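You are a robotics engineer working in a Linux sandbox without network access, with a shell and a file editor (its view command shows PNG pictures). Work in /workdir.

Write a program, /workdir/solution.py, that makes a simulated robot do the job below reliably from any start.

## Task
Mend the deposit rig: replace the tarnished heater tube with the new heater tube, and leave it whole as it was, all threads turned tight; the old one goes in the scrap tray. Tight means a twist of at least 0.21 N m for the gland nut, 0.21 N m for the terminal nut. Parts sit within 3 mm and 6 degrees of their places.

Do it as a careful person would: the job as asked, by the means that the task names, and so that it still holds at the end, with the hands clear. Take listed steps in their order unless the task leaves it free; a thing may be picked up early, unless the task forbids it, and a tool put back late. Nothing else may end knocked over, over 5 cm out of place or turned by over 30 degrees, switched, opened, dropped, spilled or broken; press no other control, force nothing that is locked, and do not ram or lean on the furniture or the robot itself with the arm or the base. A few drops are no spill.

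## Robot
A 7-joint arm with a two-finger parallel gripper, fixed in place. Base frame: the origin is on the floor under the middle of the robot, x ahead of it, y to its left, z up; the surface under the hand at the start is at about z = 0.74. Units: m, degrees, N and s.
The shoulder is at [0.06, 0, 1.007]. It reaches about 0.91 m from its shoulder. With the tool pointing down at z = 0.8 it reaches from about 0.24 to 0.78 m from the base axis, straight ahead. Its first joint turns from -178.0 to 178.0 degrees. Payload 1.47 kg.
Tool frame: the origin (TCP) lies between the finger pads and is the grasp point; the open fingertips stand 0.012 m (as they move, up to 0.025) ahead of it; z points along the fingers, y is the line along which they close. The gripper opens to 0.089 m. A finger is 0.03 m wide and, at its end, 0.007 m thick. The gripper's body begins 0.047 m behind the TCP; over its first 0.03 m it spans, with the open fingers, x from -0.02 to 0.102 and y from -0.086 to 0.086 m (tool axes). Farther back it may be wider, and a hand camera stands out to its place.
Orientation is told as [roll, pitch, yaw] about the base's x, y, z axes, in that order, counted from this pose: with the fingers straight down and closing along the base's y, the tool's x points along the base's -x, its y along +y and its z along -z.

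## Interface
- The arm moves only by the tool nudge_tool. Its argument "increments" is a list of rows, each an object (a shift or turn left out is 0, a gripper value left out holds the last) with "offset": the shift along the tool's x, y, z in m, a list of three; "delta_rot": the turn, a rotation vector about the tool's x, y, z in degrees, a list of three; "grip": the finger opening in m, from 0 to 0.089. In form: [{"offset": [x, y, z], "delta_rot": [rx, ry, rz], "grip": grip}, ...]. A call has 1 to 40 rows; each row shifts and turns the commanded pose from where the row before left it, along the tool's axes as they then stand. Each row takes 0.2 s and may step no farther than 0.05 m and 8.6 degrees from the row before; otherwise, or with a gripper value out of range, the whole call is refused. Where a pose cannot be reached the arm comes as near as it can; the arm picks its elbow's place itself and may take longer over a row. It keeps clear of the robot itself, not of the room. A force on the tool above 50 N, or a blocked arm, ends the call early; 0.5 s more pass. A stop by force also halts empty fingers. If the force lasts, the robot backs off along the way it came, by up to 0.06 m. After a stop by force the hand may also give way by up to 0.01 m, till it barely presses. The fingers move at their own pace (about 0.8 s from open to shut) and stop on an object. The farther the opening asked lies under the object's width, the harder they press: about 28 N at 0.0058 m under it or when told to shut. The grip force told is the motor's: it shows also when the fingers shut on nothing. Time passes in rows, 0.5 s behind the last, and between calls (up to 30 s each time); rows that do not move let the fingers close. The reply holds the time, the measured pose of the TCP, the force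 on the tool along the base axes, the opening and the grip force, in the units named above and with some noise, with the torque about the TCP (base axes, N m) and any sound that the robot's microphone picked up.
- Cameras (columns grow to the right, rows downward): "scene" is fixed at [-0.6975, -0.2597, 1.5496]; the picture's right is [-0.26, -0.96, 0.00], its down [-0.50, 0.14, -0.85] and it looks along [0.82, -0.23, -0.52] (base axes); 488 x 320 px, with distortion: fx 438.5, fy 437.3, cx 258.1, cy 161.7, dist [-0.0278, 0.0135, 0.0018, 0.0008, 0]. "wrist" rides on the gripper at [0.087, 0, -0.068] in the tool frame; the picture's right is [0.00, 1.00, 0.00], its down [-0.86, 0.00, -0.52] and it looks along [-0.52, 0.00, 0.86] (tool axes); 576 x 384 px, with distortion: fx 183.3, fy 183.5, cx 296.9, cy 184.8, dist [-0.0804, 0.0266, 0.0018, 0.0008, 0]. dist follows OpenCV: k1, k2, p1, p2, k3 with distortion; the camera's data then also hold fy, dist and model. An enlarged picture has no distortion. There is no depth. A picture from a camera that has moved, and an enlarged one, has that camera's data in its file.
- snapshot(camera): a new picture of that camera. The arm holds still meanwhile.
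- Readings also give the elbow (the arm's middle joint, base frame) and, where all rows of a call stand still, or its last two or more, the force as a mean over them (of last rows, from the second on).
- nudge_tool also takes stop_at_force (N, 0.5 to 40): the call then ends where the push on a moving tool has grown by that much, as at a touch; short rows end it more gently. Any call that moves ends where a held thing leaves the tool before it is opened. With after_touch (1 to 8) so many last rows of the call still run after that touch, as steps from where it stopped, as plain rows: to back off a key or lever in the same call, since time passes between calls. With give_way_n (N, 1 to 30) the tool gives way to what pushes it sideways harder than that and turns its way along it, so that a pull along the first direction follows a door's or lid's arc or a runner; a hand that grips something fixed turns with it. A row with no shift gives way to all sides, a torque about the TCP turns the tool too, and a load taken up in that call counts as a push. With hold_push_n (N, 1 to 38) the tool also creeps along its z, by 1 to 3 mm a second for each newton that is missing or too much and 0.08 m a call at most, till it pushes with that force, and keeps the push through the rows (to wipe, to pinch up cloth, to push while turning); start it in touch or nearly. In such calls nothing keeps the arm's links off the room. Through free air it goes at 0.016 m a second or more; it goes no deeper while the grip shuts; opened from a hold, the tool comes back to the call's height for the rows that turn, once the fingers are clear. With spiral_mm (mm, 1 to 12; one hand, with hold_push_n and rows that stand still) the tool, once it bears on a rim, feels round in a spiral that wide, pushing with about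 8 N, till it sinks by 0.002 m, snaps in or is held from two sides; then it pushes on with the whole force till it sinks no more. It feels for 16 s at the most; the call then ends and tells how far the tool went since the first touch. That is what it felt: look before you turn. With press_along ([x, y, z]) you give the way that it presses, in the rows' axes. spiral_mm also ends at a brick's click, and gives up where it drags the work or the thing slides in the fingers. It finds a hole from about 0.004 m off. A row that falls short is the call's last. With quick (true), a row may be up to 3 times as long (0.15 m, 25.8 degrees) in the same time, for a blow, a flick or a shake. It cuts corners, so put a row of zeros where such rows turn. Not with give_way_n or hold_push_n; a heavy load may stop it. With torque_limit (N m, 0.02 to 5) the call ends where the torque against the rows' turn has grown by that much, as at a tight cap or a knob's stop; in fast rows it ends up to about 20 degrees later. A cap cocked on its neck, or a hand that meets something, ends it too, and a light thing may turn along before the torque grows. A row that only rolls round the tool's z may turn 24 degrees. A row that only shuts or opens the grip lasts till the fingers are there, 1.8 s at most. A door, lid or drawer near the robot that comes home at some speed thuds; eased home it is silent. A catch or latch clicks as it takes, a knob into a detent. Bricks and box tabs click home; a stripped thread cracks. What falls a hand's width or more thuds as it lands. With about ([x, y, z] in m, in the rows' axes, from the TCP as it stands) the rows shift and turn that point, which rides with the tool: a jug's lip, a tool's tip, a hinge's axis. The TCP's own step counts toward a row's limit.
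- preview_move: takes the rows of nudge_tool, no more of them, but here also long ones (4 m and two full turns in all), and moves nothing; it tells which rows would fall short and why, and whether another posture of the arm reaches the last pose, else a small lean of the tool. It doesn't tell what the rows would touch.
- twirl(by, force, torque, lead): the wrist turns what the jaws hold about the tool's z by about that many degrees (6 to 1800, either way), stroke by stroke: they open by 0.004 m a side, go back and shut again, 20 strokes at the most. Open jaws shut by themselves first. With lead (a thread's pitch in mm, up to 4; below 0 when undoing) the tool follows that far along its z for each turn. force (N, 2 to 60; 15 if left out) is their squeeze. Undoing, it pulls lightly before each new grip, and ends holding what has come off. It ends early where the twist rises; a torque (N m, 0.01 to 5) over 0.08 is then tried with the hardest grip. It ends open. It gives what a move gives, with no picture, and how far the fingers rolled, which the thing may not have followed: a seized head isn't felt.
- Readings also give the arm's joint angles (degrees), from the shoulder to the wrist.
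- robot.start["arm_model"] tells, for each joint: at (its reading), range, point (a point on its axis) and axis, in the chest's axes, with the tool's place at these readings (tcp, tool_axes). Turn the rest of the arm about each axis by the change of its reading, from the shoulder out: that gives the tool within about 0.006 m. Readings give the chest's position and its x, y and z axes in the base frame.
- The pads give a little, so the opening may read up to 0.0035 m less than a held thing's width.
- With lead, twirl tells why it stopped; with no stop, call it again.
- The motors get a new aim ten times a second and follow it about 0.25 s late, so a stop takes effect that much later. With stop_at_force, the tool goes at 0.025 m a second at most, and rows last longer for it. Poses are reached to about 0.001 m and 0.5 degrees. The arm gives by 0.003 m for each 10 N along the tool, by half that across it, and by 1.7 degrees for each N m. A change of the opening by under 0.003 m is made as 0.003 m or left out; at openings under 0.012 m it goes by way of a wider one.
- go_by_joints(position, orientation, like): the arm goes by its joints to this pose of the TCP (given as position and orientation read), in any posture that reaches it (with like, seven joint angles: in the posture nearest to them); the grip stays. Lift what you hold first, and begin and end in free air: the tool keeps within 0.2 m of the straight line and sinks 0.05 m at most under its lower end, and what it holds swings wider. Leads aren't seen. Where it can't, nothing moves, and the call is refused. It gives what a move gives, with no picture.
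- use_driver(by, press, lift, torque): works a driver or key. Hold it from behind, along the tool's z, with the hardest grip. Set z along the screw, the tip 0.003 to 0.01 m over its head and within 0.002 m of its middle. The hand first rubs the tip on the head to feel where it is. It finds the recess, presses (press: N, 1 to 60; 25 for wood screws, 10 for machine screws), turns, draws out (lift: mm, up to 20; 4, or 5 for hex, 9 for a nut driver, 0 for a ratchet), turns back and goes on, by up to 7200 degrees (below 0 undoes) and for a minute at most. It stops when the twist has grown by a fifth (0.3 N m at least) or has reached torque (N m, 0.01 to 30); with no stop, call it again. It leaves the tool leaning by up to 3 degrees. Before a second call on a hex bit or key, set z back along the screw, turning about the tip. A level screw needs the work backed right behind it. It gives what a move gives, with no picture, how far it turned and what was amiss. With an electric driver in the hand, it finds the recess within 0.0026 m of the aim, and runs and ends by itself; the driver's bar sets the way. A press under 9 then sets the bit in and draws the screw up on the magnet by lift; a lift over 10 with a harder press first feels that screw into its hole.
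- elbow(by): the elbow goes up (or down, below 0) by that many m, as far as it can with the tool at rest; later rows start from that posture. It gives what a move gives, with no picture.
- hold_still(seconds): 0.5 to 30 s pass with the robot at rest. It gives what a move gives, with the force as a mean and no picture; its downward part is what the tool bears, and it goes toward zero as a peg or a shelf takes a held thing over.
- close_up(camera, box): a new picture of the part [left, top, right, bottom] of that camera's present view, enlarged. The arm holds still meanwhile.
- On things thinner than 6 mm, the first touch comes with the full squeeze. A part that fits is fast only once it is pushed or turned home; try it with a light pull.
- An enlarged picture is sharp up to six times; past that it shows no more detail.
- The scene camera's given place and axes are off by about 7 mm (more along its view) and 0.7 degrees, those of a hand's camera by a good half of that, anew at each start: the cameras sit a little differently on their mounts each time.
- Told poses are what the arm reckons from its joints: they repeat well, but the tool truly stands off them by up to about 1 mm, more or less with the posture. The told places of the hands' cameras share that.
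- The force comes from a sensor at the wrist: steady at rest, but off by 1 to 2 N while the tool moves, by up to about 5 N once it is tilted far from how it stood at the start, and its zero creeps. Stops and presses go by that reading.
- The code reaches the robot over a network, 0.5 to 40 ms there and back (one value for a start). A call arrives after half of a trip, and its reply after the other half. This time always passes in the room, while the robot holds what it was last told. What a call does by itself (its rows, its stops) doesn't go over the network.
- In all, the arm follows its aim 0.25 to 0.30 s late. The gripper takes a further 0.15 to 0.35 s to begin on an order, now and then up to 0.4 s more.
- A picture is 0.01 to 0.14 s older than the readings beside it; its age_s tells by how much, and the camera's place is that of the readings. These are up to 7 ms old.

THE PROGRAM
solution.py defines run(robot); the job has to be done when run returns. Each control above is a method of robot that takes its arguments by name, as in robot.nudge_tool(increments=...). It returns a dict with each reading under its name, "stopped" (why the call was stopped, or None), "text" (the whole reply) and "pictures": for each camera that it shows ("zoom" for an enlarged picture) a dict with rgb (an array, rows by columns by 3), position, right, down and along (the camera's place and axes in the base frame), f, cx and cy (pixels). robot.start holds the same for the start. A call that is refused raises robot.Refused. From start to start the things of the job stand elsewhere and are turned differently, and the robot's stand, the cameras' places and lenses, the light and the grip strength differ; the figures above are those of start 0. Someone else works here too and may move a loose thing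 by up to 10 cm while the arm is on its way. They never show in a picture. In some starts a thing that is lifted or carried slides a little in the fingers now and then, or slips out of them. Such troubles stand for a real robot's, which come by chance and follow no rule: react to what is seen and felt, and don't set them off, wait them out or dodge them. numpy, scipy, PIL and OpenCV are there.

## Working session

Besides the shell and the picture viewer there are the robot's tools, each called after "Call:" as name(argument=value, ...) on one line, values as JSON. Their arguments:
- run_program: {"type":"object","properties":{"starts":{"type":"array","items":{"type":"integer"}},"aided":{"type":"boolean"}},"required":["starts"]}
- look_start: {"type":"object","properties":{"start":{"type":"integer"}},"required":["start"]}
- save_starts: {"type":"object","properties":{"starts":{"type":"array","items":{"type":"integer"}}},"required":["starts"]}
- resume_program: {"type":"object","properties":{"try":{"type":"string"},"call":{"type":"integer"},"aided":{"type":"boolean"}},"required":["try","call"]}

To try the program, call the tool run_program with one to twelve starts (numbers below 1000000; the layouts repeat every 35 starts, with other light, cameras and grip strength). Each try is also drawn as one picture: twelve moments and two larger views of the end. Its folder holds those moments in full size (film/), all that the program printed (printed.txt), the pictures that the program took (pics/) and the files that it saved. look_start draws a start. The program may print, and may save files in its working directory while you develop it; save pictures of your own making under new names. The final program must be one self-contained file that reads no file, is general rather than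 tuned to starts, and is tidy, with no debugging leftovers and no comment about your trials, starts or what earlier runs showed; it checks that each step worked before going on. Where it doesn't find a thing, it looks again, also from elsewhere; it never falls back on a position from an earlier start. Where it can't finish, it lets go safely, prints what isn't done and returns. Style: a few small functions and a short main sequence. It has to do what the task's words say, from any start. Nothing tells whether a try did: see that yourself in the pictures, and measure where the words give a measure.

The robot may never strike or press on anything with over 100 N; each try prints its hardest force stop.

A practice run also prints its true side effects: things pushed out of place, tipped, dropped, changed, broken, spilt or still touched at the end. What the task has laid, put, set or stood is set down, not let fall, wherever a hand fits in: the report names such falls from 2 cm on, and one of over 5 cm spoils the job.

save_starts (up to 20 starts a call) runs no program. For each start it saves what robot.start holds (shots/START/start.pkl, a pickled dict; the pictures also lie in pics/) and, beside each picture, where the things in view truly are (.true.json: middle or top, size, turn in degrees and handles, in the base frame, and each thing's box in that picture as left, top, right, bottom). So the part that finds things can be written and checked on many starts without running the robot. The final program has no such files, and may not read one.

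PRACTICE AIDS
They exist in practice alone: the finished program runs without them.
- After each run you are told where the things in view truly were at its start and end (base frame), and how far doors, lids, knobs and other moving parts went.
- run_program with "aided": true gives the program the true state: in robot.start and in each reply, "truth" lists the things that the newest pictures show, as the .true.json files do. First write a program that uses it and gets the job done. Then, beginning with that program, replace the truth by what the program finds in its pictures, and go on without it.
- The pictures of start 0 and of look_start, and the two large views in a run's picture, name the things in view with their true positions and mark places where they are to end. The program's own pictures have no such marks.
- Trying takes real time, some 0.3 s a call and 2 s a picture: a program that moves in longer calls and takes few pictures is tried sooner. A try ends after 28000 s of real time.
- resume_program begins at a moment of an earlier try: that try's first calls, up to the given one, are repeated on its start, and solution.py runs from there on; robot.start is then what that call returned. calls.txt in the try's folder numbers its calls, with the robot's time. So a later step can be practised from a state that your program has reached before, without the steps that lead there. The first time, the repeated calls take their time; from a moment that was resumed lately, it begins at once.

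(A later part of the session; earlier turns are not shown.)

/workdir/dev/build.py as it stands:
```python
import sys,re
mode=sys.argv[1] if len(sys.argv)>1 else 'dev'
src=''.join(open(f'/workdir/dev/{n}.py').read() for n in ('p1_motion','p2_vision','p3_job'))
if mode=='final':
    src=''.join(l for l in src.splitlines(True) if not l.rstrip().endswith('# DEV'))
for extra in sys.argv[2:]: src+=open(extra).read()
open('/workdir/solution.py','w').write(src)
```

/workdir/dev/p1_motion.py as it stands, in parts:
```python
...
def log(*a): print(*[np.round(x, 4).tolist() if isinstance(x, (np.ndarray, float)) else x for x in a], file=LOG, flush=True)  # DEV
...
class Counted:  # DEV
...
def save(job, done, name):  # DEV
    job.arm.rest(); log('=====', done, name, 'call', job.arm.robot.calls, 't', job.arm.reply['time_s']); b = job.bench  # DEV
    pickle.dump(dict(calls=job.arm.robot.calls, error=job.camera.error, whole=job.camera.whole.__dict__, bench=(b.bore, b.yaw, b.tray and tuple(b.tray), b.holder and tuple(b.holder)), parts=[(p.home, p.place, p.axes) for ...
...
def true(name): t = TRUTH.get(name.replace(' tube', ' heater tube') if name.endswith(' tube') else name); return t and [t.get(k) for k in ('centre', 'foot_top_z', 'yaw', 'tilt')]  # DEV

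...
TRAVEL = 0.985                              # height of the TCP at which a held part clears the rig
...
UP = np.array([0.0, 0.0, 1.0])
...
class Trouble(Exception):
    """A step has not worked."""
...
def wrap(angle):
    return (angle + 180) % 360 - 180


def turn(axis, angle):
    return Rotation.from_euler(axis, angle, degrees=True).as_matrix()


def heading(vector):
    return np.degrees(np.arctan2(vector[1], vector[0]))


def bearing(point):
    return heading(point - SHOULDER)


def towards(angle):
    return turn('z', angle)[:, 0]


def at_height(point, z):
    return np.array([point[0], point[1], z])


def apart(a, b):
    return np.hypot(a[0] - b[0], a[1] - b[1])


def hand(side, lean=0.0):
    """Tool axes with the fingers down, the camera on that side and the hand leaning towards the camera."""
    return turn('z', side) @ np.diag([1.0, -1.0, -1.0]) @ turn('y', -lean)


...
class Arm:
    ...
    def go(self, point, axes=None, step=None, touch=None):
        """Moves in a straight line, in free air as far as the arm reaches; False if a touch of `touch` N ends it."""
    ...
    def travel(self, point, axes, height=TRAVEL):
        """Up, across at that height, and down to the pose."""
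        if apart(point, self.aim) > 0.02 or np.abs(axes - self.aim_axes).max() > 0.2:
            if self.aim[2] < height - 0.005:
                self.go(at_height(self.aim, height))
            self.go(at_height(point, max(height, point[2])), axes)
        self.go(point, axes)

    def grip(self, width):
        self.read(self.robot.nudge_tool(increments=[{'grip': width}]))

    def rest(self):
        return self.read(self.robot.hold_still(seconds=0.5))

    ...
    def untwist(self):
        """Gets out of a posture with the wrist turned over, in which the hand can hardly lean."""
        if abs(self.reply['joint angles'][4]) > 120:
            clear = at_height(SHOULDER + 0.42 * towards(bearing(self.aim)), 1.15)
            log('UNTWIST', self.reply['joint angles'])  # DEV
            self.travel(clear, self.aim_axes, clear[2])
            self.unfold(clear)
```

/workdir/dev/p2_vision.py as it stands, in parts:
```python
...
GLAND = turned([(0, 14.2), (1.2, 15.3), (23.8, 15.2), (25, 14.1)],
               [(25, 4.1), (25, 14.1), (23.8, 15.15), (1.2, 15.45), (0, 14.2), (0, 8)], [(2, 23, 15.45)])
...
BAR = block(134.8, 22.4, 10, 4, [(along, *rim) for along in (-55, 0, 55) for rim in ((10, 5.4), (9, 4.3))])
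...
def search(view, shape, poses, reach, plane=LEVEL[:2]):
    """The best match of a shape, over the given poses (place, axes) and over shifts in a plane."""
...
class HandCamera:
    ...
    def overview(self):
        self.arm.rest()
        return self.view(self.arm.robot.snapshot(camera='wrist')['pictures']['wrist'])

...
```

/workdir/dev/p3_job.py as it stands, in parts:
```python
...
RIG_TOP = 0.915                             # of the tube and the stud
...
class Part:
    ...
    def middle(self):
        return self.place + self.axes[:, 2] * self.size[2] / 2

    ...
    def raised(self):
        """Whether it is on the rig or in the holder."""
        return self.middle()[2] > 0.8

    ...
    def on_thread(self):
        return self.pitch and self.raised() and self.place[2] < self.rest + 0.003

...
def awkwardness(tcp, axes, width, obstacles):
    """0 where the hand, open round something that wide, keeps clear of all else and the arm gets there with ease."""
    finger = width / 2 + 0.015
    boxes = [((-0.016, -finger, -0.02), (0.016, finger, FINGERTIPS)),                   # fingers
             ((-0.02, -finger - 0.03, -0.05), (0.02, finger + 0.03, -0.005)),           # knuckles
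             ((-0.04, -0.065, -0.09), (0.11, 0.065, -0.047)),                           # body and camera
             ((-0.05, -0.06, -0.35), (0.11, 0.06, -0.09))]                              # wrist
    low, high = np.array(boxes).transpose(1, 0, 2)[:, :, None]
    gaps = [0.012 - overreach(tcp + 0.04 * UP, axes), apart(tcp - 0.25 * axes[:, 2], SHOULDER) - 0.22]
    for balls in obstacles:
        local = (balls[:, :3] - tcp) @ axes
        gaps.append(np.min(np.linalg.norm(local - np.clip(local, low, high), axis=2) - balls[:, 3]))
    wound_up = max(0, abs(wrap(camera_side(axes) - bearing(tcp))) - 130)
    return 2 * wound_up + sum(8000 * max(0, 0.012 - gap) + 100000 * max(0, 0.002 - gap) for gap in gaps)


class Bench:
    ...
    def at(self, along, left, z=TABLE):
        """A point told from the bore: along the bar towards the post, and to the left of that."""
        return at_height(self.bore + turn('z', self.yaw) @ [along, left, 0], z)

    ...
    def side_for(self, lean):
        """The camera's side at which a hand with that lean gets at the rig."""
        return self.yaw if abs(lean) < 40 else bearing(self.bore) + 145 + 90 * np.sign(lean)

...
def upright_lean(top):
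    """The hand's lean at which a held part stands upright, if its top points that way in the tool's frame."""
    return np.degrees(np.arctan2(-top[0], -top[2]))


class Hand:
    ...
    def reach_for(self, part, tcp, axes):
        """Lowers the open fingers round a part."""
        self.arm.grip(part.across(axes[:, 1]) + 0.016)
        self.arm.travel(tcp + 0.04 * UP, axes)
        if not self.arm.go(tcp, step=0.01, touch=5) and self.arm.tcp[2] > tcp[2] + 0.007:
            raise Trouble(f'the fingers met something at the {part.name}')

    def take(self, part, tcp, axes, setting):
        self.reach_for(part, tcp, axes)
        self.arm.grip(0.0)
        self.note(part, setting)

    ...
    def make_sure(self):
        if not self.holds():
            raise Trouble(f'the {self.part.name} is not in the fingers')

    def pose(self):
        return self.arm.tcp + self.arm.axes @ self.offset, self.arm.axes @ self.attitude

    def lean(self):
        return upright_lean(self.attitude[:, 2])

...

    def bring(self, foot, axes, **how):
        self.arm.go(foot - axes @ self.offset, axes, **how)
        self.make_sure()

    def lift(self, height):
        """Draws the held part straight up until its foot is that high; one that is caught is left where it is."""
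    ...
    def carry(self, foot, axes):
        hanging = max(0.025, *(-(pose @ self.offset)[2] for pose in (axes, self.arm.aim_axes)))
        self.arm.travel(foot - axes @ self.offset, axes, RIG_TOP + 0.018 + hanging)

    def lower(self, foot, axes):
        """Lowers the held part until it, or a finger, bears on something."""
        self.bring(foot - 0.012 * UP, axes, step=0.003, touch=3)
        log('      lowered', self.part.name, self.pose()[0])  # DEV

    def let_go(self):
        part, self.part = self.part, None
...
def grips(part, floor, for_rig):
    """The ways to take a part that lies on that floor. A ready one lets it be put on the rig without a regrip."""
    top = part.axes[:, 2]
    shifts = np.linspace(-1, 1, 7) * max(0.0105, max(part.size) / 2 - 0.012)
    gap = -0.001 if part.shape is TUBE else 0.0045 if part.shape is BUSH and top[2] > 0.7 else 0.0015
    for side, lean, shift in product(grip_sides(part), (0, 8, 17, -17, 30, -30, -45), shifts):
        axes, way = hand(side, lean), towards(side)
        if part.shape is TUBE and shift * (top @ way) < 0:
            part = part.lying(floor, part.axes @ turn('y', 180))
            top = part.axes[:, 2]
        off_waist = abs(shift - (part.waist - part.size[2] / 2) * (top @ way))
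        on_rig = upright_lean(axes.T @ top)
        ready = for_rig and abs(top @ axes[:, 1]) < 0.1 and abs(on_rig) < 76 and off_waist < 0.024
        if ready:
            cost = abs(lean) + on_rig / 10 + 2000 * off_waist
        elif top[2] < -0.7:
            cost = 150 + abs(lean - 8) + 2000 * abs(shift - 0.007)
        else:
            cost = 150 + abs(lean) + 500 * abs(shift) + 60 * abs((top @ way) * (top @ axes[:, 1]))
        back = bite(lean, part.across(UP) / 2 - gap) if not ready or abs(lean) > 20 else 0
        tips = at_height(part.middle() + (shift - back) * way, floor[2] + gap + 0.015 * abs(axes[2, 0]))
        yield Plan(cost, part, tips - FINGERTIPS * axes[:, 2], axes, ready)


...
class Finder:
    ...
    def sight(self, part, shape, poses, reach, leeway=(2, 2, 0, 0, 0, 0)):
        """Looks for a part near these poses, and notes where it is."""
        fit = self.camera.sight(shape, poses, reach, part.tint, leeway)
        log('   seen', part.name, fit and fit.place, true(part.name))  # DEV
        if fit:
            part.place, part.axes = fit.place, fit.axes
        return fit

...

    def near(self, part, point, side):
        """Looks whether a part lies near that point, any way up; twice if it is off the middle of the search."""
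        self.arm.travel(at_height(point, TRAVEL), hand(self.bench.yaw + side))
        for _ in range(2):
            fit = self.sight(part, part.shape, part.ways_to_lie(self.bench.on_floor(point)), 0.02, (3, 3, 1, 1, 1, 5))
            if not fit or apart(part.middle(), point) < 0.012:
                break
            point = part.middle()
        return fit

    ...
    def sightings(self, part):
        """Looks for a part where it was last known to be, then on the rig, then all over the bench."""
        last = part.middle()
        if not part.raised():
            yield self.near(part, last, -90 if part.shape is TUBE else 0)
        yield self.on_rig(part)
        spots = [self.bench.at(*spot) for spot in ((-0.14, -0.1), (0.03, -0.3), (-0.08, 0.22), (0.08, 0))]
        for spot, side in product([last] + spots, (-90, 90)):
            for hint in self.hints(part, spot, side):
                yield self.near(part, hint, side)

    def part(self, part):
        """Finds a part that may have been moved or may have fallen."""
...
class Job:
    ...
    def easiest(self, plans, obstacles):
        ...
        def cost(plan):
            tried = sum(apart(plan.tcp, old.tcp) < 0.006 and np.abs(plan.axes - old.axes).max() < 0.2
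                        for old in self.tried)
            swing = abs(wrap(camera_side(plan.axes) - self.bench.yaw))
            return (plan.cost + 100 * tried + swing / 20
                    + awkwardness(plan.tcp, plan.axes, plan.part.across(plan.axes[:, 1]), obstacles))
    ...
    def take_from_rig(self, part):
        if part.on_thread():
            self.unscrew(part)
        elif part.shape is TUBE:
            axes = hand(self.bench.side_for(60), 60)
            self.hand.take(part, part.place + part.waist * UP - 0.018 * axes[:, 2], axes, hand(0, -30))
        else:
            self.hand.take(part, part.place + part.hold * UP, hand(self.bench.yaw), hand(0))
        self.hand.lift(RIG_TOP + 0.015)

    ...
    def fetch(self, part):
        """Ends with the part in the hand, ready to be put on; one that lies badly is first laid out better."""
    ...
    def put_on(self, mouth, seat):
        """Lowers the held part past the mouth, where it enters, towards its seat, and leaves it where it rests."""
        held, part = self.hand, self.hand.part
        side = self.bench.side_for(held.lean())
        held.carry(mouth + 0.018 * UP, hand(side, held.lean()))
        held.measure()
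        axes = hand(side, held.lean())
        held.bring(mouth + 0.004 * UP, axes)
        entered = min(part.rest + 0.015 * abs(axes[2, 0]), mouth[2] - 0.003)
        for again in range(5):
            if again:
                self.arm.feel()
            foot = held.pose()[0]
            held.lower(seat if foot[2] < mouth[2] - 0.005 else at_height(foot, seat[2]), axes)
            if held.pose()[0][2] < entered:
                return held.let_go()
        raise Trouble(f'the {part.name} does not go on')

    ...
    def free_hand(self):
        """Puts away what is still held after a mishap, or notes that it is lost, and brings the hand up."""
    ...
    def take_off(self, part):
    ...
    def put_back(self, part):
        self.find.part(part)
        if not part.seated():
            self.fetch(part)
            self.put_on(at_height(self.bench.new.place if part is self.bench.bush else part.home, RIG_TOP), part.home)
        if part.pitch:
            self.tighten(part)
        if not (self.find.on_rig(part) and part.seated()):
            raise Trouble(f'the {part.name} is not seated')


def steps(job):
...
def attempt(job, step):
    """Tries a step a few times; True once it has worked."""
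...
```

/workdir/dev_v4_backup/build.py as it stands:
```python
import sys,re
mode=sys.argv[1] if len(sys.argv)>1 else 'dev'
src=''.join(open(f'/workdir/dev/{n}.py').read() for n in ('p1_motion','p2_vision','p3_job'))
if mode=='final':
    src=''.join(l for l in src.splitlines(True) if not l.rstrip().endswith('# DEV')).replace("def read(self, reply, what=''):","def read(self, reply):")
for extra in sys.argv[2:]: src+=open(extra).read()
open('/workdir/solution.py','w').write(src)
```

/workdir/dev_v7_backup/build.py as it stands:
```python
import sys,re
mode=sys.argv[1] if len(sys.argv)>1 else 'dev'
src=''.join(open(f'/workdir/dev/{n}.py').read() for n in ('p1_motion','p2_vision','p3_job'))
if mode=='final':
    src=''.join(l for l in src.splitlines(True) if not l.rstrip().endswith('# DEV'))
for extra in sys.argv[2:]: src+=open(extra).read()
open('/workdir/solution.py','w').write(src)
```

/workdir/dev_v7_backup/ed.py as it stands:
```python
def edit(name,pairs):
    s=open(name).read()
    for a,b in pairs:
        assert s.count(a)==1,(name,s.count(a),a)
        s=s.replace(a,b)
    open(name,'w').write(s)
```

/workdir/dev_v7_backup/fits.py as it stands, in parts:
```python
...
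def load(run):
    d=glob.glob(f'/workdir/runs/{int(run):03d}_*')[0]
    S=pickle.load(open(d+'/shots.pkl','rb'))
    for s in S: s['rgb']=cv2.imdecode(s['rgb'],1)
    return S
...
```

```bash
cd /workdir; cat > dev/t18.py <<'E'
import re,glob,ast,numpy as np,sys,pickle
np.set_printoptions(precision=1,suppress=True)
for run in sys.argv[1:]:
  for f in sorted(glob.glob(f'/workdir/runs/{run}_start*/log.txt')):
    try: st=pickle.load(open(f.replace('log.txt','state8.pkl'),'rb'))
    except Exception: continue
    bore,yaw=st['bench'][:2]; c,s=np.cos(np.radians(yaw)),np.sin(np.radians(yaw))
    uv=lambda p:np.array([(p[0]-bore[0])*c+(p[1]-bore[1])*s,-(p[0]-bore[0])*s+(p[1]-bore[1])*c])*1000
    step=0;low=[];went='';bad=False
    for l in open(f):
        if l.startswith('====='): step=int(l.split()[1])
        m=re.match(r'   seen new tube (\[[^]]*\]) (\[.*\])',l)
        if m and step==6: p=ast.literal_eval(m[1])
        if step==7:
            bad|='TROUBLE' in l
            m=re.match(r' +lowered (\D+) (\[.*\])',l)
            if m: low.append(ast.literal_eval(m[2]))
            m=re.search(r'first touch: (\[[^]]*\])',l)
            if m: w=np.array(ast.literal_eval(m[1])); went=uv(bore+w)
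            m=re.match(r' +hold .* is (\[[^]]*\]) z (\[[^]]*\]) (\[[^]]*\]) (\[.*\])',l)
            if m: h=uv(ast.literal_eval(m[3]))-uv(ast.literal_eval(m[4])[0]); hz=(ast.literal_eval(m[3])[2]-ast.literal_eval(m[4])[1][0])*1000; off=m[1]
    if not bad: print(f.split('/')[-2][:13].ljust(13),'tube',uv(p),'dz',round((p[2]-.754)*1000,1),'hold err',h,round(hz,1),'first',uv(low[0]),low[0][2],'went',went,'last',uv(low[-1]))
E
python dev/t18.py 029 032
```

```text
029_start36   tube [0.8 0.6] dz 1.0 hold err [-0.6 -0.2] -0.5 first [0.3 0.5] 0.8739 went [-2.2 -1.3] last [-1.2  0.4]
029_start38   tube [0.3 0.5] dz 1.1 hold err [-1.   0.4] -0.1 first [0.8 0.4] 0.9147 went [-2.7 -0.1] last [-1.5  0.3]
029_start39   tube [0.9 0.1] dz 0.9 hold err [-0.7  0. ] -0.9 first [ 0.7 -0.5] 0.9007 went [-2.2  0. ] last [-1.1 -0.4]
029_start42   tube [ 0.6 -0.2] dz 1.8 hold err [-0.8 -0.4] 0.8 first [ 0.6 -0.2] 0.8782 went [-0.4 -0.8] last [-0.1 -0.3]
029_start47   tube [ 1.9 -0.4] dz 1.3 hold err [-1.1  0.3] -0.3 first [2.6 0.2] 0.915 went [-3.  -0.3] last [-0.4 -0.1]
029_start48   tube [0.4 0.3] dz 1.0 hold err [-1.   0.1] -0.1 first [ 1.6 -0.3] 0.9151 went [-3.1  0.8] last [-1.2  0.2]
029_start49   tube [ 0.5 -0.5] dz 0.5 hold err [-0.7 -0.4] -0.7 first [ 0.4 -0.3] 0.8729 went [-2.3 -0.4] last [-1.1  0.2]
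029_start50   tube [ 1.2 -0.5] dz 1.3 hold err [-0.9 -0.1] -0.3 first [ 2.2 -0.3] 0.9148 went [-3.7  0.5] last [-0.4 -0. ]
029_start51   tube [ 1.1 -0.4] dz 0.9 hold err [-0.8 -0.2] -0.5 first [ 2.  -0.2] 0.915 went [-3.1  0.4] last [-0.9 -0.3]
029_start52   tube [0.7 0.3] dz 0.4 hold err [-0.1  0.1] 0.1 first [ 1.2 -0.2] 0.9144 went [-2.  -0.4] last [-0.5 -0.1]
029_start53   tube [1.  0.5] dz 1.4 hold err [-0.3 -0.1] -0.1 first [1.1 0.5] 0.9148 went [-3.3  0.2] last [-1.1  0.2]
029_start54   tube [ 0.5 -0. ] dz 1.2 hold err [-1.3 -1. ] -0.4 first [1.  0.4] 0.9146 went [-2.7 -0.1] last [-1.  -0.2]
032_start105  tube [1.7 0. ] dz 1.7 hold err [ 0.5 -1.4] -0.5 first [2.5 0.8] 0.9146 went [-2.6 -1. ] last [-0.4 -0.2]
032_start106  tube [ 1.2 -0.3] dz 1.8 hold err [-1.1 -0.3] 0.0 first [ 2.4 -0.2] 0.9147 went [-3.5 -0.1] last [-0.7  0.2]
032_start107  tube [ 1.  -0.4] dz 1.4 hold err [-0.7 -0.4] -0.1 first [ 0.6 -0.8] 0.9053 went [-1.9  0.6] last [-1.  -0.1]
032_start111  tube [1.9 0.5] dz 2.3 hold err [-0.5  1.6] -0.5 first [2.7 0.7] 0.9143 went [-4.1  0. ] last [-1.1  0.1]
032_start112  tube [ 1.4 -0.9] dz 2.4 hold err [-0.6  0.3] 0.5 first [ 1.6 -1. ] 0.915 went [-1.7  1. ] last [-0.5 -0.3]
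032_start14   tube [1.4 0.6] dz 2.1 hold err [-1.7  0.3] -0.9 first [2.  1.2] 0.9146 went [-3.6 -0.9] last [-1.3 -0.1]
032_start84   tube [1.2 0.6] dz 1.8 hold err [-0.1 -0.1] 0.1 first [0.2 0.2] 0.8656 went [-2.8  0. ] last [-1.1  0.2]
032_start86   tube [1.1 0.1] dz 2.1 hold err [-1.7  0.4] -0.2 first [1.6 0.1] 0.9148 went [-3.1  0.5] last [-0.6 -0.2]
032_start87   tube [1.4 0.2] dz 2.1 hold err [0.4 0.4] -0.7 first [-205.3  -69.8] 0.753 went  last [ 1.2 -0.4]
032_start88   tube [ 0.5 -0.1] dz 1.3 hold err [-0.7  0.3] -0.4 first [ 1.1 -0.5] 0.9148 went [-2.9  1.3] last [-0.6  0.2]
032_start89   tube [1.  0.3] dz 1.6 hold err [-1.  -0.6] -0.2 first [1.6 0.2] 0.9149 went [-3.3  0.1] last [-1.2  0. ]
```

```bash
cd /workdir/dev; python - <<'E'
from ed import edit
edit('p1_motion.py',[
('''        """Gets out of a posture with the wrist turned over, in which the hand can hardly lean."""
        if abs(self.reply['joint angles'][4]) > 120:
''','''        """Gets out of a posture with the elbow or the wrist turned over, in which the hand can hardly lean."""
        joints = self.reply['joint angles']
        if abs(wrap(joints[0] - bearing(self.aim))) > 80 or abs(joints[4]) > 120:
'''),
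])
edit('p3_job.py',[
("""             ((-0.05, -0.06, -0.35), (0.11, 0.06, -0.09))]                              # wrist
""","""             ((-0.05, -0.06, -0.18), (0.11, 0.06, -0.09)),                              # flange
             ((-0.11, -0.11, -0.35), (0.11, 0.11, -0.18))]                              # wrist
"""),
("        self.arm.travel(tcp + 0.04 * UP, axes)\n","        self.arm.travel(at_height(tcp, max(tcp[2], RIG_TOP) + 0.03), axes)\n"),
('''    def bring(self, foot, axes, **how):
        self.arm.go(foot - axes @ self.offset, axes, **how)
        self.make_sure()
''','''    def bring(self, foot, axes, **how):
        arrived = self.arm.go(foot - axes @ self.offset, axes, **how)
        self.make_sure()
        return arrived
'''),
('''        """Lowers the held part until it, or a finger, bears on something."""
        self.bring(foot - 0.012 * UP, axes, step=0.003, touch=3)
        log('      lowered', self.part.name, self.pose()[0])  # DEV
''','''        """Lowers the held part until it, or a finger, bears on something."""
        if self.bring(foot - 0.015 * UP, axes, step=0.003, touch=3):
            raise Trouble(f'there is nothing under the {self.part.name}')
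        log('      lowered', self.part.name, self.pose()[0])  # DEV
'''),
('''        on_rig = upright_lean(axes.T @ top)
        ready = for_rig and abs(top @ axes[:, 1]) < 0.1 and abs(on_rig) < 76 and off_waist < 0.024
''','''        if max(part.size) < 0.05 and off_waist > 0.0125 - 0.0002 * abs(lean):
            continue
        on_rig = upright_lean(axes.T @ top)
        ready = (for_rig and abs(top @ axes[:, 1]) < 0.1 and off_waist < 0.024
                 and abs(on_rig) < (20 if part.shape is BAR else 76))
'''),
('''    def near(self, part, point, side):''','''    def askew(self, part):
        """Looks whether a hollow part hangs askew on the tip of the tube."""
        self.arm.travel(self.bench.at(-0.04, 0, TRAVEL), hand(self.bench.yaw))
        poses = [(at_height(part.home, z), turn('yz', way))
                 for z in (0.9, 0.906) for way in product((30, 45, 60), range(0, 360, 15))]
        return self.sight(part, part.shape, poses, 0.005, (3, 3, 3, 8, 8, 8))

    def near(self, part, point, side):'''),
('''        yield self.on_rig(part)
        spots''','''        yield self.on_rig(part)
        if part.shape is GLAND and apart(last, part.home) < 0.04:
            yield self.askew(part)
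        spots'''),
("(plan.cost + 100 * tried + swing / 20","(plan.cost + 200 * tried + swing / 20"),
('''            self.hand.take(part, part.place + part.hold * UP, hand(self.bench.yaw), hand(0))
''','''            top, yaw = part.axes[:, 2], self.bench.yaw
            side = yaw if top[2] > 0.95 else yaw + wrap(2 * (heading(top) - yaw)) / 2
            self.hand.take(part, part.middle() + (part.hold - part.size[2] / 2) * UP, hand(side), hand(0))
'''),
('''            foot = held.pose()[0]
            held.lower(''','''            foot = held.pose()[0]
            if apart(foot, mouth) > 0.006:
                break
            held.lower('''),
("self.put_on(at_height(self.bench.new.place if part is self.bench.bush else part.home, RIG_TOP), part.home)","self.put_on(at_height(part.home, RIG_TOP), part.home)"),
])
E
cat t10.py | head -40; grep -h "lowered" ../runs/03[23]_start*/log.txt | sed -E 's/ +lowered ([a-z ]+) \[.*, ([0-9.]+)\]/\1 \2/' | awk '$NF<0.739' | sort | head -30
```

```text
import sys,pickle,time; sys.path.insert(0,'/workdir')
import solution as S, numpy as np
from solution import *
S.log=lambda *a: print(*a)
class J(Job):
    def __init__(s): s.bench=Bench(); s.tried=[]
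j=J(); b=j.bench
st=pickle.load(open('/workdir/runs/027_start11/state7.pkl','rb'))
b.bore,b.yaw,b.tray,b.holder=*st['bench'][:2],*[Fit(*f) for f in st['bench'][2:]]
for p,v in zip(b.parts,st['parts']): p.home,p.place,p.axes=v
def tryit(p,ax=None,spot=None,for_rig=True):
    if ax is not None:
        q=p.lying(b.on_floor(b.at(*spot)),turn('z',b.yaw)@ax); p.place,p.axes=q.place,q.axes
    t=time.time(); ob=b.obstacles(p); print(p.name,end=' ')
    plan=j.easiest(grips(p,b.on_floor(p.middle()),for_rig),ob)
    top=plan.axes.T@plan.part.axes[:,2]
    att=turn('y',upright_lean(top)+180)
    print('     on rig',round(upright_lean(top)),np.round(att[:,2]-top,2),round(time.time()-t,1))
for p in (b.bush,b.gland,b.bar,b.nut): tryit(p)
for p in (b.bush,b.gland,b.nut):
    for ax in (LEVEL,turn('y',180),turn('yz',(90,40)),turn('yz',(90,200))): tryit(p,ax,(-.15,.05))
    tryit(p,turn('yz',(90,40)),(.03,-.03)); tryit(p,turn('yz',(90,40)),(-.2,.3))
tryit(b.bar,turn('xz',(90,30)),(-.15,-.3))
for y in (0,60,120): tryit(b.new,turn('yz',(90,y)),(-.2,.1)); tryit(b.new,for_rig=False)
gland nut 0.7376
gland nut 0.7383
gland nut 0.7384
gland nut 0.7388
insulator bush 0.7342
insulator bush 0.7386
terminal nut 0.7379
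terminal nut 0.7383
terminal nut 0.7388
```

```bash
cd /workdir/dev; cat > x_perch.py <<'E'


# ---- gland let go over the tube (dev harness)
import random
def run(robot):
    robot = Counted(robot); job = Job(robot); b = job.bench
    for done, (name, step) in enumerate(steps(job)[:4]):
        save(job, done, name); attempt(job, step)
    def spoil():
        job.find.part(b.gland); job.fetch(b.gland)
        r, a = random.uniform(0.001, 0.007), random.uniform(0, 360)
        job.hand.carry(at_height(b.gland.home + r * towards(a), 0.933), hand(b.side_for(job.hand.lean()), job.hand.lean()))
        job.arm.grip(0.04); job.arm.rest(); job.arm.grip(0.0); job.free_hand(); job.camera.overview()
        log('DROP gland', round(r * 1000), true('gland nut'))
    def back():
        job.find.part(b.gland)
        log('FOUND', b.gland.middle(), b.gland.axes[:, 2], true('gland nut'))
        if b.gland.on_thread() or not b.gland.raised():
            return job.take_off(b.gland)
        job.fetch(b.gland); job.put_on(at_height(b.gland.home, RIG_TOP), b.gland.home); job.take_off(b.gland)
    for k in range(4):
        save(job, 20 + k, 'perch'); attempt(job, spoil)
        if not attempt(job, back): break
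E
python build.py dev x_perch.py; python t10.py | cut -c1-120 | paste - - ; rm -f log.txt
```

```text
insulator bush       plan 250 163 uv [-0.008  0.159] side -151 lean 8 top 0 	     on rig -172 [ 0.14 -1.    0.99] 0.1
gland nut       plan 0 0 uv [-0.14 -0.15] side 0 lean 0 top 1 ready	     on rig 0 [ 0. -0. -0.] 0.2
bus bar       plan 57 0 uv [ 0.049 -0.132] side -21 lean 0 top 1 ready	     on rig 0 [ 0.  0. -0.] 0.0
terminal nut       plan 0 0 uv [-0.089 -0.201] side 0 lean 0 top 1 ready	     on rig 0 [ 0. -0. -0.] 0.3
insulator bush       plan 2 0 uv [-0.15  0.05] side 45 lean 0 top 1 ready	     on rig 0 [0. 0. 0.] 0.2
insulator bush       plan 152 150 uv [-0.143  0.057] side 45 lean 8 top -1 	     on rig -172 [-0. -0.  0.] 0.3
insulator bush       plan 26 24 uv [-0.147  0.052] side 40 lean 17 top 0 ready	     on rig -73 [-0. -0.  0.] 0.1
insulator bush       plan 18 10 uv [-0.16   0.046] side -160 lean 17 top 0 ready	     on rig -73 [0. 0. 0.] 0.1
insulator bush       plan 830 196 uv [ 0.032 -0.039] side -80 lean 17 top 0 	     on rig 107 [-0.48  0.87  0.15] 0.1
insulator bush       plan 12 10 uv [-0.192  0.307] side 40 lean 17 top 0 ready	     on rig -73 [-0. -0.  0.] 0.1
gland nut       plan 3 0 uv [-0.15  0.05] side -60 lean 0 top 1 ready	     on rig 0 [0. 0. 0.] 0.3
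gland nut       plan 153 150 uv [-0.145  0.041] side -60 lean 8 top -1 	     on rig -172 [-0.  0.  0.] 0.3
gland nut       plan 27 25 uv [-0.144  0.055] side 40 lean 30 top 0 ready	     on rig -60 [ 0. -0.  0.] 0.1
gland nut       plan 24 16 uv [-0.154  0.049] side -160 lean 17 top 0 ready	     on rig -73 [0. 0. 0.] 0.1
gland nut       plan 543 196 uv [ 0.032 -0.044] side -80 lean 17 top 0 	     on rig 107 [-0.48  0.87  0.15] 0.1
gland nut       plan 1124 16 uv [-0.197  0.302] side 40 lean 17 top 0 ready	     on rig -73 [-0. -0.  0.] 0.1
terminal nut       plan 3 0 uv [-0.15  0.05] side 60 lean 0 top 1 ready	     on rig 0 [0. 0. 0.] 0.3
terminal nut       plan 153 150 uv [-0.145  0.059] side 60 lean 8 top -1 	     on rig -172 [-0. -0.  0.] 0.3
terminal nut       plan 26 24 uv [-0.136  0.061] side 40 lean 17 top 0 ready	     on rig -73 [-0. -0.  0.] 0.1
terminal nut       plan 25 24 uv [-0.16   0.046] side 20 lean -17 top 0 ready	     on rig 73 [ 0. -0. -0.] 0.1
terminal nut       plan 736 208 uv [ 0.032 -0.04 ] side -80 lean 30 top 0 	     on rig 120 [-0.43  0.87  0.25] 0.1
terminal nut       plan 2902 31 uv [-0.189  0.309] side 40 lean 30 top 0 ready	     on rig -60 [ 0. -0.  0.] 0.1
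bus bar       plan 152 150 uv [-0.15 -0.3 ] side 30 lean 0 top 0 	     on rig 4 [-0.06 -1.   -1.  ] 0.0
new tube       plan 36 36 uv [-0.276  0.1  ] side 0 lean -17 top 0 ready	     on rig 73 [ 0. -0. -0.] 0.0
new tube       plan 150 150 uv [-0.2  0.1] side 0 lean 0 top 0 	     on rig 90 [ 0. -0. -0.] 0.0
new tube       plan 25 22 uv [-0.162  0.166] side 60 lean 17 top 0 ready	     on rig -73 [ 0. -0.  0.] 0.0
new tube       plan 153 150 uv [-0.2  0.1] side 60 lean 0 top 0 	     on rig 90 [-0.  0. -0.] 0.0
new tube       plan 25 22 uv [-0.162  0.034] side -60 lean 17 top 0 ready	     on rig -73 [-0. -0.  0.] 0.0
new tube       plan 153 150 uv [-0.2  0.1] side -60 lean 0 top 0 	     on rig 90 [ 0.  0. -0.] 0.0
```

Call:
run_program(starts=[140,141,143,150], aided=true)

```text
start 140: the program ran to its end; ended at 947 s after 349 calls; force stops 0; side effects: none; picture: runs/034_start140/film.png
truly, at the start (base frame, m): new heater tube middle [0.509, -0.551, 0.824], turned 176.0 degrees; bus bar middle [0.37, -0.565, 0.895], turned -90.0 degrees; gland nut middle [0.37, -0.51, 0.867], turned -90.0 degrees; terminal nut middle [0.37, -0.565, 0.908], turned -90.0 degrees; tarnished heater tube middle [0.37, -0.51, 0.834], turned -90.0 degrees; tray top [0.12, -0.55, 0.744], turned 180.0 degrees
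truly, at the end (base frame, m): new heater tube middle [0.509, -0.551, 0.824], turned 176.0 degrees; insulator bush middle [0.37, -0.51, 0.865], turned -114.0 degrees; bus bar middle [0.133, -0.368, 0.745], turned -90.0 degrees; gland nut middle [0.273, -0.388, 0.753], turned 89.0 degrees; terminal nut middle [0.411, -0.371, 0.748], turned -169.0 degrees; tarnished heater tube middle [0.37, -0.51, 0.834], turned -89.0 degrees; tray top [0.12, -0.55, 0.744], turned 180.0 degrees; scrap tray middle [0.12, -0.55, 0.751], turned 180.0 degrees; heater tube holder middle [0.533, -0.553, 0.762], turned 176.0 degrees
Mishap: a move was stopped: stopped in row 9: the held thing left the tool.
Mishap: the gland nut does not go on.
Mishap: the gland nut does not go on.
Mishap: the gland nut does not go on.

start 141: the program ran to its end; ended at 1326 s after 452 calls; force stops 0; side effects: none; picture: runs/034_start141/film.png
truly, at the start (base frame, m): new heater tube middle [0.262, 0.587, 0.824], turned -54.0 degrees; bus bar middle [0.385, 0.555, 0.895], turned 45.0 degrees; gland nut middle [0.346, 0.516, 0.867], turned 45.0 degrees; terminal nut middle [0.385, 0.555, 0.908], turned 45.0 degrees; tray top [0.552, 0.368, 0.744], turned -45.0 degrees
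truly, at the end (base frame, m): new heater tube middle [0.262, 0.587, 0.824], turned -54.0 degrees; insulator bush middle [0.346, 0.516, 0.865], turned 47.0 degrees; bus bar middle [0.418, 0.246, 0.745], turned 45.0 degrees; gland nut middle [0.33, 0.361, 0.753], turned 103.0 degrees; terminal nut middle [0.22, 0.446, 0.748], turned 10.0 degrees; tarnished heater tube middle [0.347, 0.516, 0.834], turned 49.0 degrees; tray top [0.552, 0.368, 0.744], turned -45.0 degrees; scrap tray middle [0.552, 0.368, 0.751], turned -45.0 degrees; heater tube holder middle [0.248, 0.606, 0.762], turned -54.0 degrees
Mishap: the gland nut does not go on.
Mishap: a move was stopped: stopped in row 8: the held thing left the tool.
Mishap: a move was stopped: stopped in row 5: the held thing left the tool.
Mishap: the gland nut has not come off its thread.
Mishap: the gland nut does not go on.

start 143: the program ran to its end; ended at 1163 s after 379 calls; force stops 0; side effects: none; picture: runs/034_start143/film.png
truly, at the start (base frame, m): new heater tube middle [0.536, 0.196, 0.824], turned -72.0 degrees; bus bar middle [0.665, 0.07, 0.895], turned 0.0 degrees; gland nut middle [0.61, 0.07, 0.867], turned 0.0 degrees; terminal nut middle [0.665, 0.07, 0.908], turned 0.0 degrees; tray top [0.65, -0.18, 0.744], turned -90.0 degrees
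truly, at the end (base frame, m): new heater tube middle [0.536, 0.196, 0.824], turned -72.0 degrees; insulator bush middle [0.61, 0.07, 0.865], turned 3.0 degrees; bus bar middle [0.471, -0.17, 0.745], turned 0.0 degrees; gland nut middle [0.469, -0.029, 0.753], turned -166.0 degrees; terminal nut middle [0.471, 0.108, 0.748], turned 135.0 degrees; tarnished heater tube middle [0.61, 0.07, 0.834], turned -1.0 degrees; tray top [0.65, -0.18, 0.744], turned -90.0 degrees; scrap tray middle [0.65, -0.18, 0.751], turned -90.0 degrees; heater tube holder middle [0.528, 0.219, 0.762], turned -72.0 degrees
Mishap: the gland nut has not come off its thread.
Mishap: the gland nut does not go on.
Mishap: the gland nut does not go on.

start 150: the program ran to its end; ended at 1025 s after 331 calls; force stops 0; side effects: none; picture: runs/034_start150/film.png
truly, at the start (base frame, m): new heater tube middle [0.524, -0.311, 0.824], turned -112.0 degrees; bus bar middle [0.52, -0.492, 0.895], turned -45.0 degrees; gland nut middle [0.481, -0.453, 0.867], turned -45.0 degrees; terminal nut middle [0.52, -0.492, 0.908], turned -45.0 degrees; tarnished heater tube middle [0.481, -0.453, 0.834], turned -45.0 degrees; tray top [0.332, -0.658, 0.744], turned -135.0 degrees
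truly, at the end (base frame, m): new heater tube middle [0.524, -0.311, 0.824], turned -112.0 degrees; insulator bush middle [0.481, -0.453, 0.865], turned -44.0 degrees; bus bar middle [0.212, -0.523, 0.745], turned -45.0 degrees; gland nut middle [0.31, -0.424, 0.753], turned -158.0 degrees; terminal nut middle [0.409, -0.326, 0.748], turned 71.0 degrees; tarnished heater tube middle [0.481, -0.453, 0.835], turned -39.0 degrees; tray top [0.332, -0.658, 0.744], turned -135.0 degrees; scrap tray middle [0.332, -0.658, 0.751], turned -135.0 degrees; heater tube holder middle [0.533, -0.288, 0.762], turned -112.0 degrees; leaflet middle [0.683, -0.675, 0.873], turned -146.0 degrees
Mishap: the gland nut is not in the fingers.
```

```bash
cd /workdir; for s in 140 141 143 150; do echo "## $s"; grep -E '^(DROP|FOUND|TROUBLE|UNTW|      (hold|lowered|plan))' runs/034_start$s/log.txt | awk '/DROP/{f=1} f' | sed -E 's/gland nut //; s/was \[[^]]*\] //' | cut -c1-210; done
```

```text
## 140
DROP gland 4 [[0.37, -0.51, 0.873], [0.861, 0.886], 55.0, 0]
FOUND [0.3699, -0.5098, 0.873] [0.0, 0.0, 1.0] [[0.37, -0.51, 0.873], [0.861, 0.886], 55.0, 0]
      plan 7 4 uv [-0.14, -0.1] side 58 lean 0 top 1 
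      lowered [0.2704, -0.3695, 0.7421]
      plan 0 0 uv [-0.139, -0.1] side 0 lean 0 top 1 ready
DROP gland 2 [[0.373, -0.509, 0.907], [0.885, 0.929], 54.0, 35]
FOUND [0.373, -0.511, 0.9098] [0.4929, 0.2304, 0.8391] [[0.373, -0.509, 0.907], [0.885, 0.929], 54.0, 35]
      hold 32 0.7628 is [6.8154, 0.1342, 33.1606] z [-0.5492, -0.0076, -0.8357] [0.3452, -0.4671, 0.9304] [[0.345, -0.466, 0.943], [0.93, 0.955], 110.0, 1]
TROUBLE the does not go on
      plan 4 4 uv [-0.14, -0.1] side 0 lean 0 top 1 
      lowered [0.2712, -0.376, 0.7481]
FOUND [0.2731, -0.3893, 0.7523] [-0.0142, -0.0015, 0.9999] [[0.273, -0.389, 0.753], [0.74, 0.765], 126.0, 0]
      plan 0 0 uv [-0.12, -0.098] side 0 lean 0 top 1 ready
DROP gland 5 [[0.368, -0.509, 0.907], [0.887, 0.927], 126.0, 31]
FOUND [0.3679, -0.5092, 0.9069] [-0.4015, 0.3394, 0.8507] [[0.368, -0.509, 0.907], [0.887, 0.927], 126.0, 31]
      hold 44 0.7421 is [6.6058, 0.0622, 30.1581] z [-0.5223, -0.0025, -0.8528] [0.3472, -0.4728, 0.933] [[0.347, -0.472, 0.945], [0.933, 0.958], 78.0, 0]
TROUBLE the does not go on
      plan 4 4 uv [-0.14, -0.1] side 0 lean 0 top 1 
      lowered [0.2709, -0.3768, 0.7484]
FOUND [0.2703, -0.3873, 0.7523] [-0.0089, -0.0029, 1.0] [[0.27, -0.386, 0.753], [0.74, 0.765], 79.0, 0]
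      plan 0 0 uv [-0.122, -0.1] side 0 lean 0 top 1 ready
DROP gland 4 [[0.371, -0.508, 0.907], [0.887, 0.926], 66.0, 33]
FOUND [0.3713, -0.5087, 0.9076] [0.2723, 0.4624, 0.8438] [[0.371, -0.508, 0.907], [0.887, 0.926], 66.0, 33]
      hold 56 0.7571 is [6.4084, -0.0856, 30.6231] z [-0.5421, 0.0035, -0.8403] [0.3465, -0.4689, 0.9329] [[0.347, -0.468, 0.945], [0.933, 0.958], 95.0, 0]
TROUBLE the does not go on
      plan 4 4 uv [-0.14, -0.1] side 0 lean 0 top 1 
      lowered [0.2716, -0.3759, 0.7481]
FOUND [0.2729, -0.389, 0.7523] [-0.005, -0.0035, 1.0] [[0.273, -0.388, 0.753], [0.74, 0.765], 89.0, 0]
## 141
DROP gland 2 [[0.346, 0.516, 0.873], [0.861, 0.886], 149.0, 0]
FOUND [0.3461, 0.5162, 0.8734] [0.0, 0.0, 1.0] [[0.346, 0.516, 0.873], [0.861, 0.886], 149.0, 0]
      plan 6 4 uv [-0.14, -0.1] side 37 lean 0 top 1 
      lowered [0.3186, 0.3469, 0.7429]
      plan 0 0 uv [-0.139, -0.1] side 0 lean 0 top 1 ready
DROP gland 4 [[0.346, 0.514, 0.907], [0.885, 0.929], 124.0, 34]
FOUND [0.3463, 0.5137, 0.9069] [-0.0048, -0.5588, 0.8293] [[0.346, 0.514, 0.907], [0.885, 0.929], 124.0, 34]
      hold 30 0.736 is [4.913, -0.0759, 31.6133] z [-0.5624, -0.0003, -0.8268] [0.3134, 0.4597, 0.9332] [[0.315, 0.461, 0.946], [0.933, 0.958], 74.0, 0]
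TROUBLE the does not go on
      plan 4 4 uv [-0.138, -0.1] side 0 lean 0 top 1 
      lowered [0.3222, 0.3516, 0.7471]
FOUND [0.3306, 0.3664, 0.7523] [0.0113, -0.0017, 0.9999] [[0.33, 0.366, 0.753], [0.74, 0.765], 79.0, 0]
      plan 0 0 uv [-0.117, -0.095] side 0 lean 0 top 1 ready
TROUBLE a move was stopped: stopped in row 8: the held thing left the tool
      plan 1 0 uv [-0.115, -0.094] side 15 lean 0 top 1 ready
TROUBLE a move was stopped: stopped in row 5: the held thing left the tool
      plan 1 0 uv [-0.116, -0.094] side -15 lean 0 top 1 ready
DROP gland 2 [[0.346, 0.516, 0.873], [0.861, 0.886], 108.0, 0]
FOUND [0.3462, 0.516, 0.8731] [0.0, 0.0, 1.0] [[0.346, 0.516, 0.873], [0.861, 0.886], 108.0, 0]
TROUBLE the has not come off its thread
FOUND [0.3463, 0.5161, 0.8733] [0.0, 0.0, 1.0] [[0.346, 0.516, 0.873], [0.861, 0.886], 108.0, 0]
      plan 19 13 uv [-0.14, -0.101] side 114 lean 0 top 1 
      lowered [0.3184, 0.3463, 0.7409]
      plan 0 0 uv [-0.139, -0.101] side 0 lean 0 top 1 ready
UNTWIST [-73.2, -38.9, 114.0, 82.6, 35.3, 80.9, -4.5]
DROP gland 3 [[0.345, 0.514, 0.907], [0.885, 0.929], 91.0, 35]
FOUND [0.3453, 0.5136, 0.9076] [-0.3543, -0.3744, 0.8569] [[0.345, 0.513, 0.907], [0.885, 0.929], 93.0, 35]
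      hold 72 0.7101 is [7.3666, 0.1083, 31.2321] z [-0.565, 0.0028, -0.8251] [0.3217, 0.4719, 0.9343] [[0.321, 0.471, 0.946], [0.933, 0.96], 87.0, 3]
TROUBLE the does not go on
      plan 4 4 uv [-0.14, -0.1] side 0 lean 0 top 1 
      lowered [0.3237, 0.3515, 0.7486]
FOUND [0.3306, 0.3612, 0.7523] [0.0047, 0.0018, 1.0] [[0.33, 0.361, 0.753], [0.74, 0.765], 103.0, 0]
## 143
DROP gland 3 [[0.602, 0.077, 0.911], [0.888, 0.935], 92.0, 62]
FOUND [0.6032, 0.0773, 0.9134] [-0.6452, 0.6009, 0.4718] [[0.602, 0.077, 0.912], [0.888, 0.935], 91.0, 61]
      hold 25 0.7109 is [8.6161, 0.0989, 28.0537] z [-0.8567, 0.0025, -0.5158] [0.6113, 0.073, 0.9334] [[0.611, 0.072, 0.945], [0.932, 0.957], 35.0, 1]
      lowered [0.6104, 0.0711, 0.8621]
TROUBLE the has not come off its thread
FOUND [0.61, 0.0703, 0.8732] [0.0, 0.0, 1.0] [[0.61, 0.07, 0.873], [0.861, 0.886], 37.0, 0]
      plan 18 13 uv [-0.14, -0.1] side 108 lean 0 top 1 
      lowered [0.4701, -0.0305, 0.7421]
      plan 0 0 uv [-0.138, -0.102] side 0 lean 0 top 1 ready
UNTWIST [-115.7, -35.6, 104.9, 93.3, 34.9, 78.4, -15.3]
DROP gland 3 [[0.607, 0.07, 0.907], [0.885, 0.929], -142.0, 34]
FOUND [0.608, 0.0705, 0.908] [-0.5631, -0.0021, 0.8264] [[0.607, 0.07, 0.907], [0.885, 0.929], -142.0, 34]
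      hold 37 0.7207 is [6.6794, -0.0742, 30.6981] z [-0.5616, 0.0015, -0.8274] [0.5769, 0.0663, 0.9326] [[0.576, 0.066, 0.944], [0.932, 0.957], -147.0, 0]
TROUBLE the does not go on
      plan 4 4 uv [-0.14, -0.1] side 0 lean 0 top 1 
      lowered [0.477, -0.0283, 0.7487]
FOUND [0.4902, -0.0333, 0.7523] [0.0027, -0.0041, 1.0] [[0.489, -0.033, 0.753], [0.74, 0.765], -159.0, 0]
      plan 0 0 uv [-0.12, -0.104] side 0 lean 0 top 1 ready
DROP gland 3 [[0.607, 0.07, 0.907], [0.886, 0.927], -160.0, 34]
FOUND [0.6077, 0.0705, 0.9074] [-0.5583, -0.003, 0.8296] [[0.607, 0.07, 0.907], [0.886, 0.927], -160.0, 34]
      hold 49 0.7123 is [3.8566, -0.0949, 32.6675] z [-0.5557, 0.002, -0.8314] [0.5749, 0.0663, 0.9333] [[0.577, 0.066, 0.946], [0.933, 0.958], -163.0, 0]
TROUBLE the does not go on
      plan 4 4 uv [-0.137, -0.1] side 0 lean 0 top 1 
      lowered [0.477, -0.0298, 0.7464]
FOUND [0.4909, -0.0326, 0.7523] [0.0024, -0.0034, 1.0] [[0.49, -0.033, 0.753], [0.74, 0.765], 179.0, 0]
      plan 0 0 uv [-0.119, -0.103] side 0 lean 0 top 1 ready
DROP gland 1 [[0.61, 0.07, 0.873], [0.861, 0.886], 179.0, 0]
FOUND [0.6098, 0.0702, 0.8733] [0.0, 0.0, 1.0] [[0.61, 0.07, 0.873], [0.861, 0.886], 179.0, 0]
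      plan 18 13 uv [-0.14, -0.1] side 106 lean 0 top 1 
      lowered [0.4701, -0.0281, 0.7418]
## 150
DROP gland 6 [[0.632, -0.468, 0.752], [0.74, 0.765], -72.0, 180]
FOUND [0.6319, -0.4686, 0.7523] [-0.0172, -0.0052, -0.9998] [[0.632, -0.468, 0.752], [0.74, 0.765], -72.0, 180]
      plan 16 15 uv [0.111, 0.097] side -15 lean -17 top 1 ready
DROP gland 5 [[0.649, -0.233, 0.755], [0.736, 0.774], -92.0, 90]
FOUND [0.6488, -0.2324, 0.7544] [0.9993, -0.0371, -0.0057] [[0.649, -0.233, 0.755], [0.736, 0.774], -92.0, 90]
      plan 27 25 uv [-0.041, 0.269] side 43 lean -17 top 0 ready
DROP gland 2 [[0.481, -0.453, 0.873], [0.861, 0.886], 98.0, 0]
FOUND [0.4805, -0.4523, 0.8731] [0.0, 0.0, 1.0] [[0.481, -0.453, 0.873], [0.861, 0.886], 98.0, 0]
      plan 17 13 uv [-0.14, -0.1] side 80 lean 0 top 1 
      lowered [0.3108, -0.4252, 0.7411]
      plan 0 0 uv [-0.14, -0.099] side 0 lean 0 top 1 ready
DROP gland 2 [[0.481, -0.453, 0.873], [0.861, 0.886], -14.0, 0]
FOUND [0.4804, -0.4524, 0.8731] [0.0, 0.0, 1.0] [[0.481, -0.453, 0.873], [0.861, 0.886], -14.0, 0]
      plan 17 13 uv [-0.14, -0.1] side 77 lean 0 top 1 
      lowered [0.3103, -0.4242, 0.7403]
```

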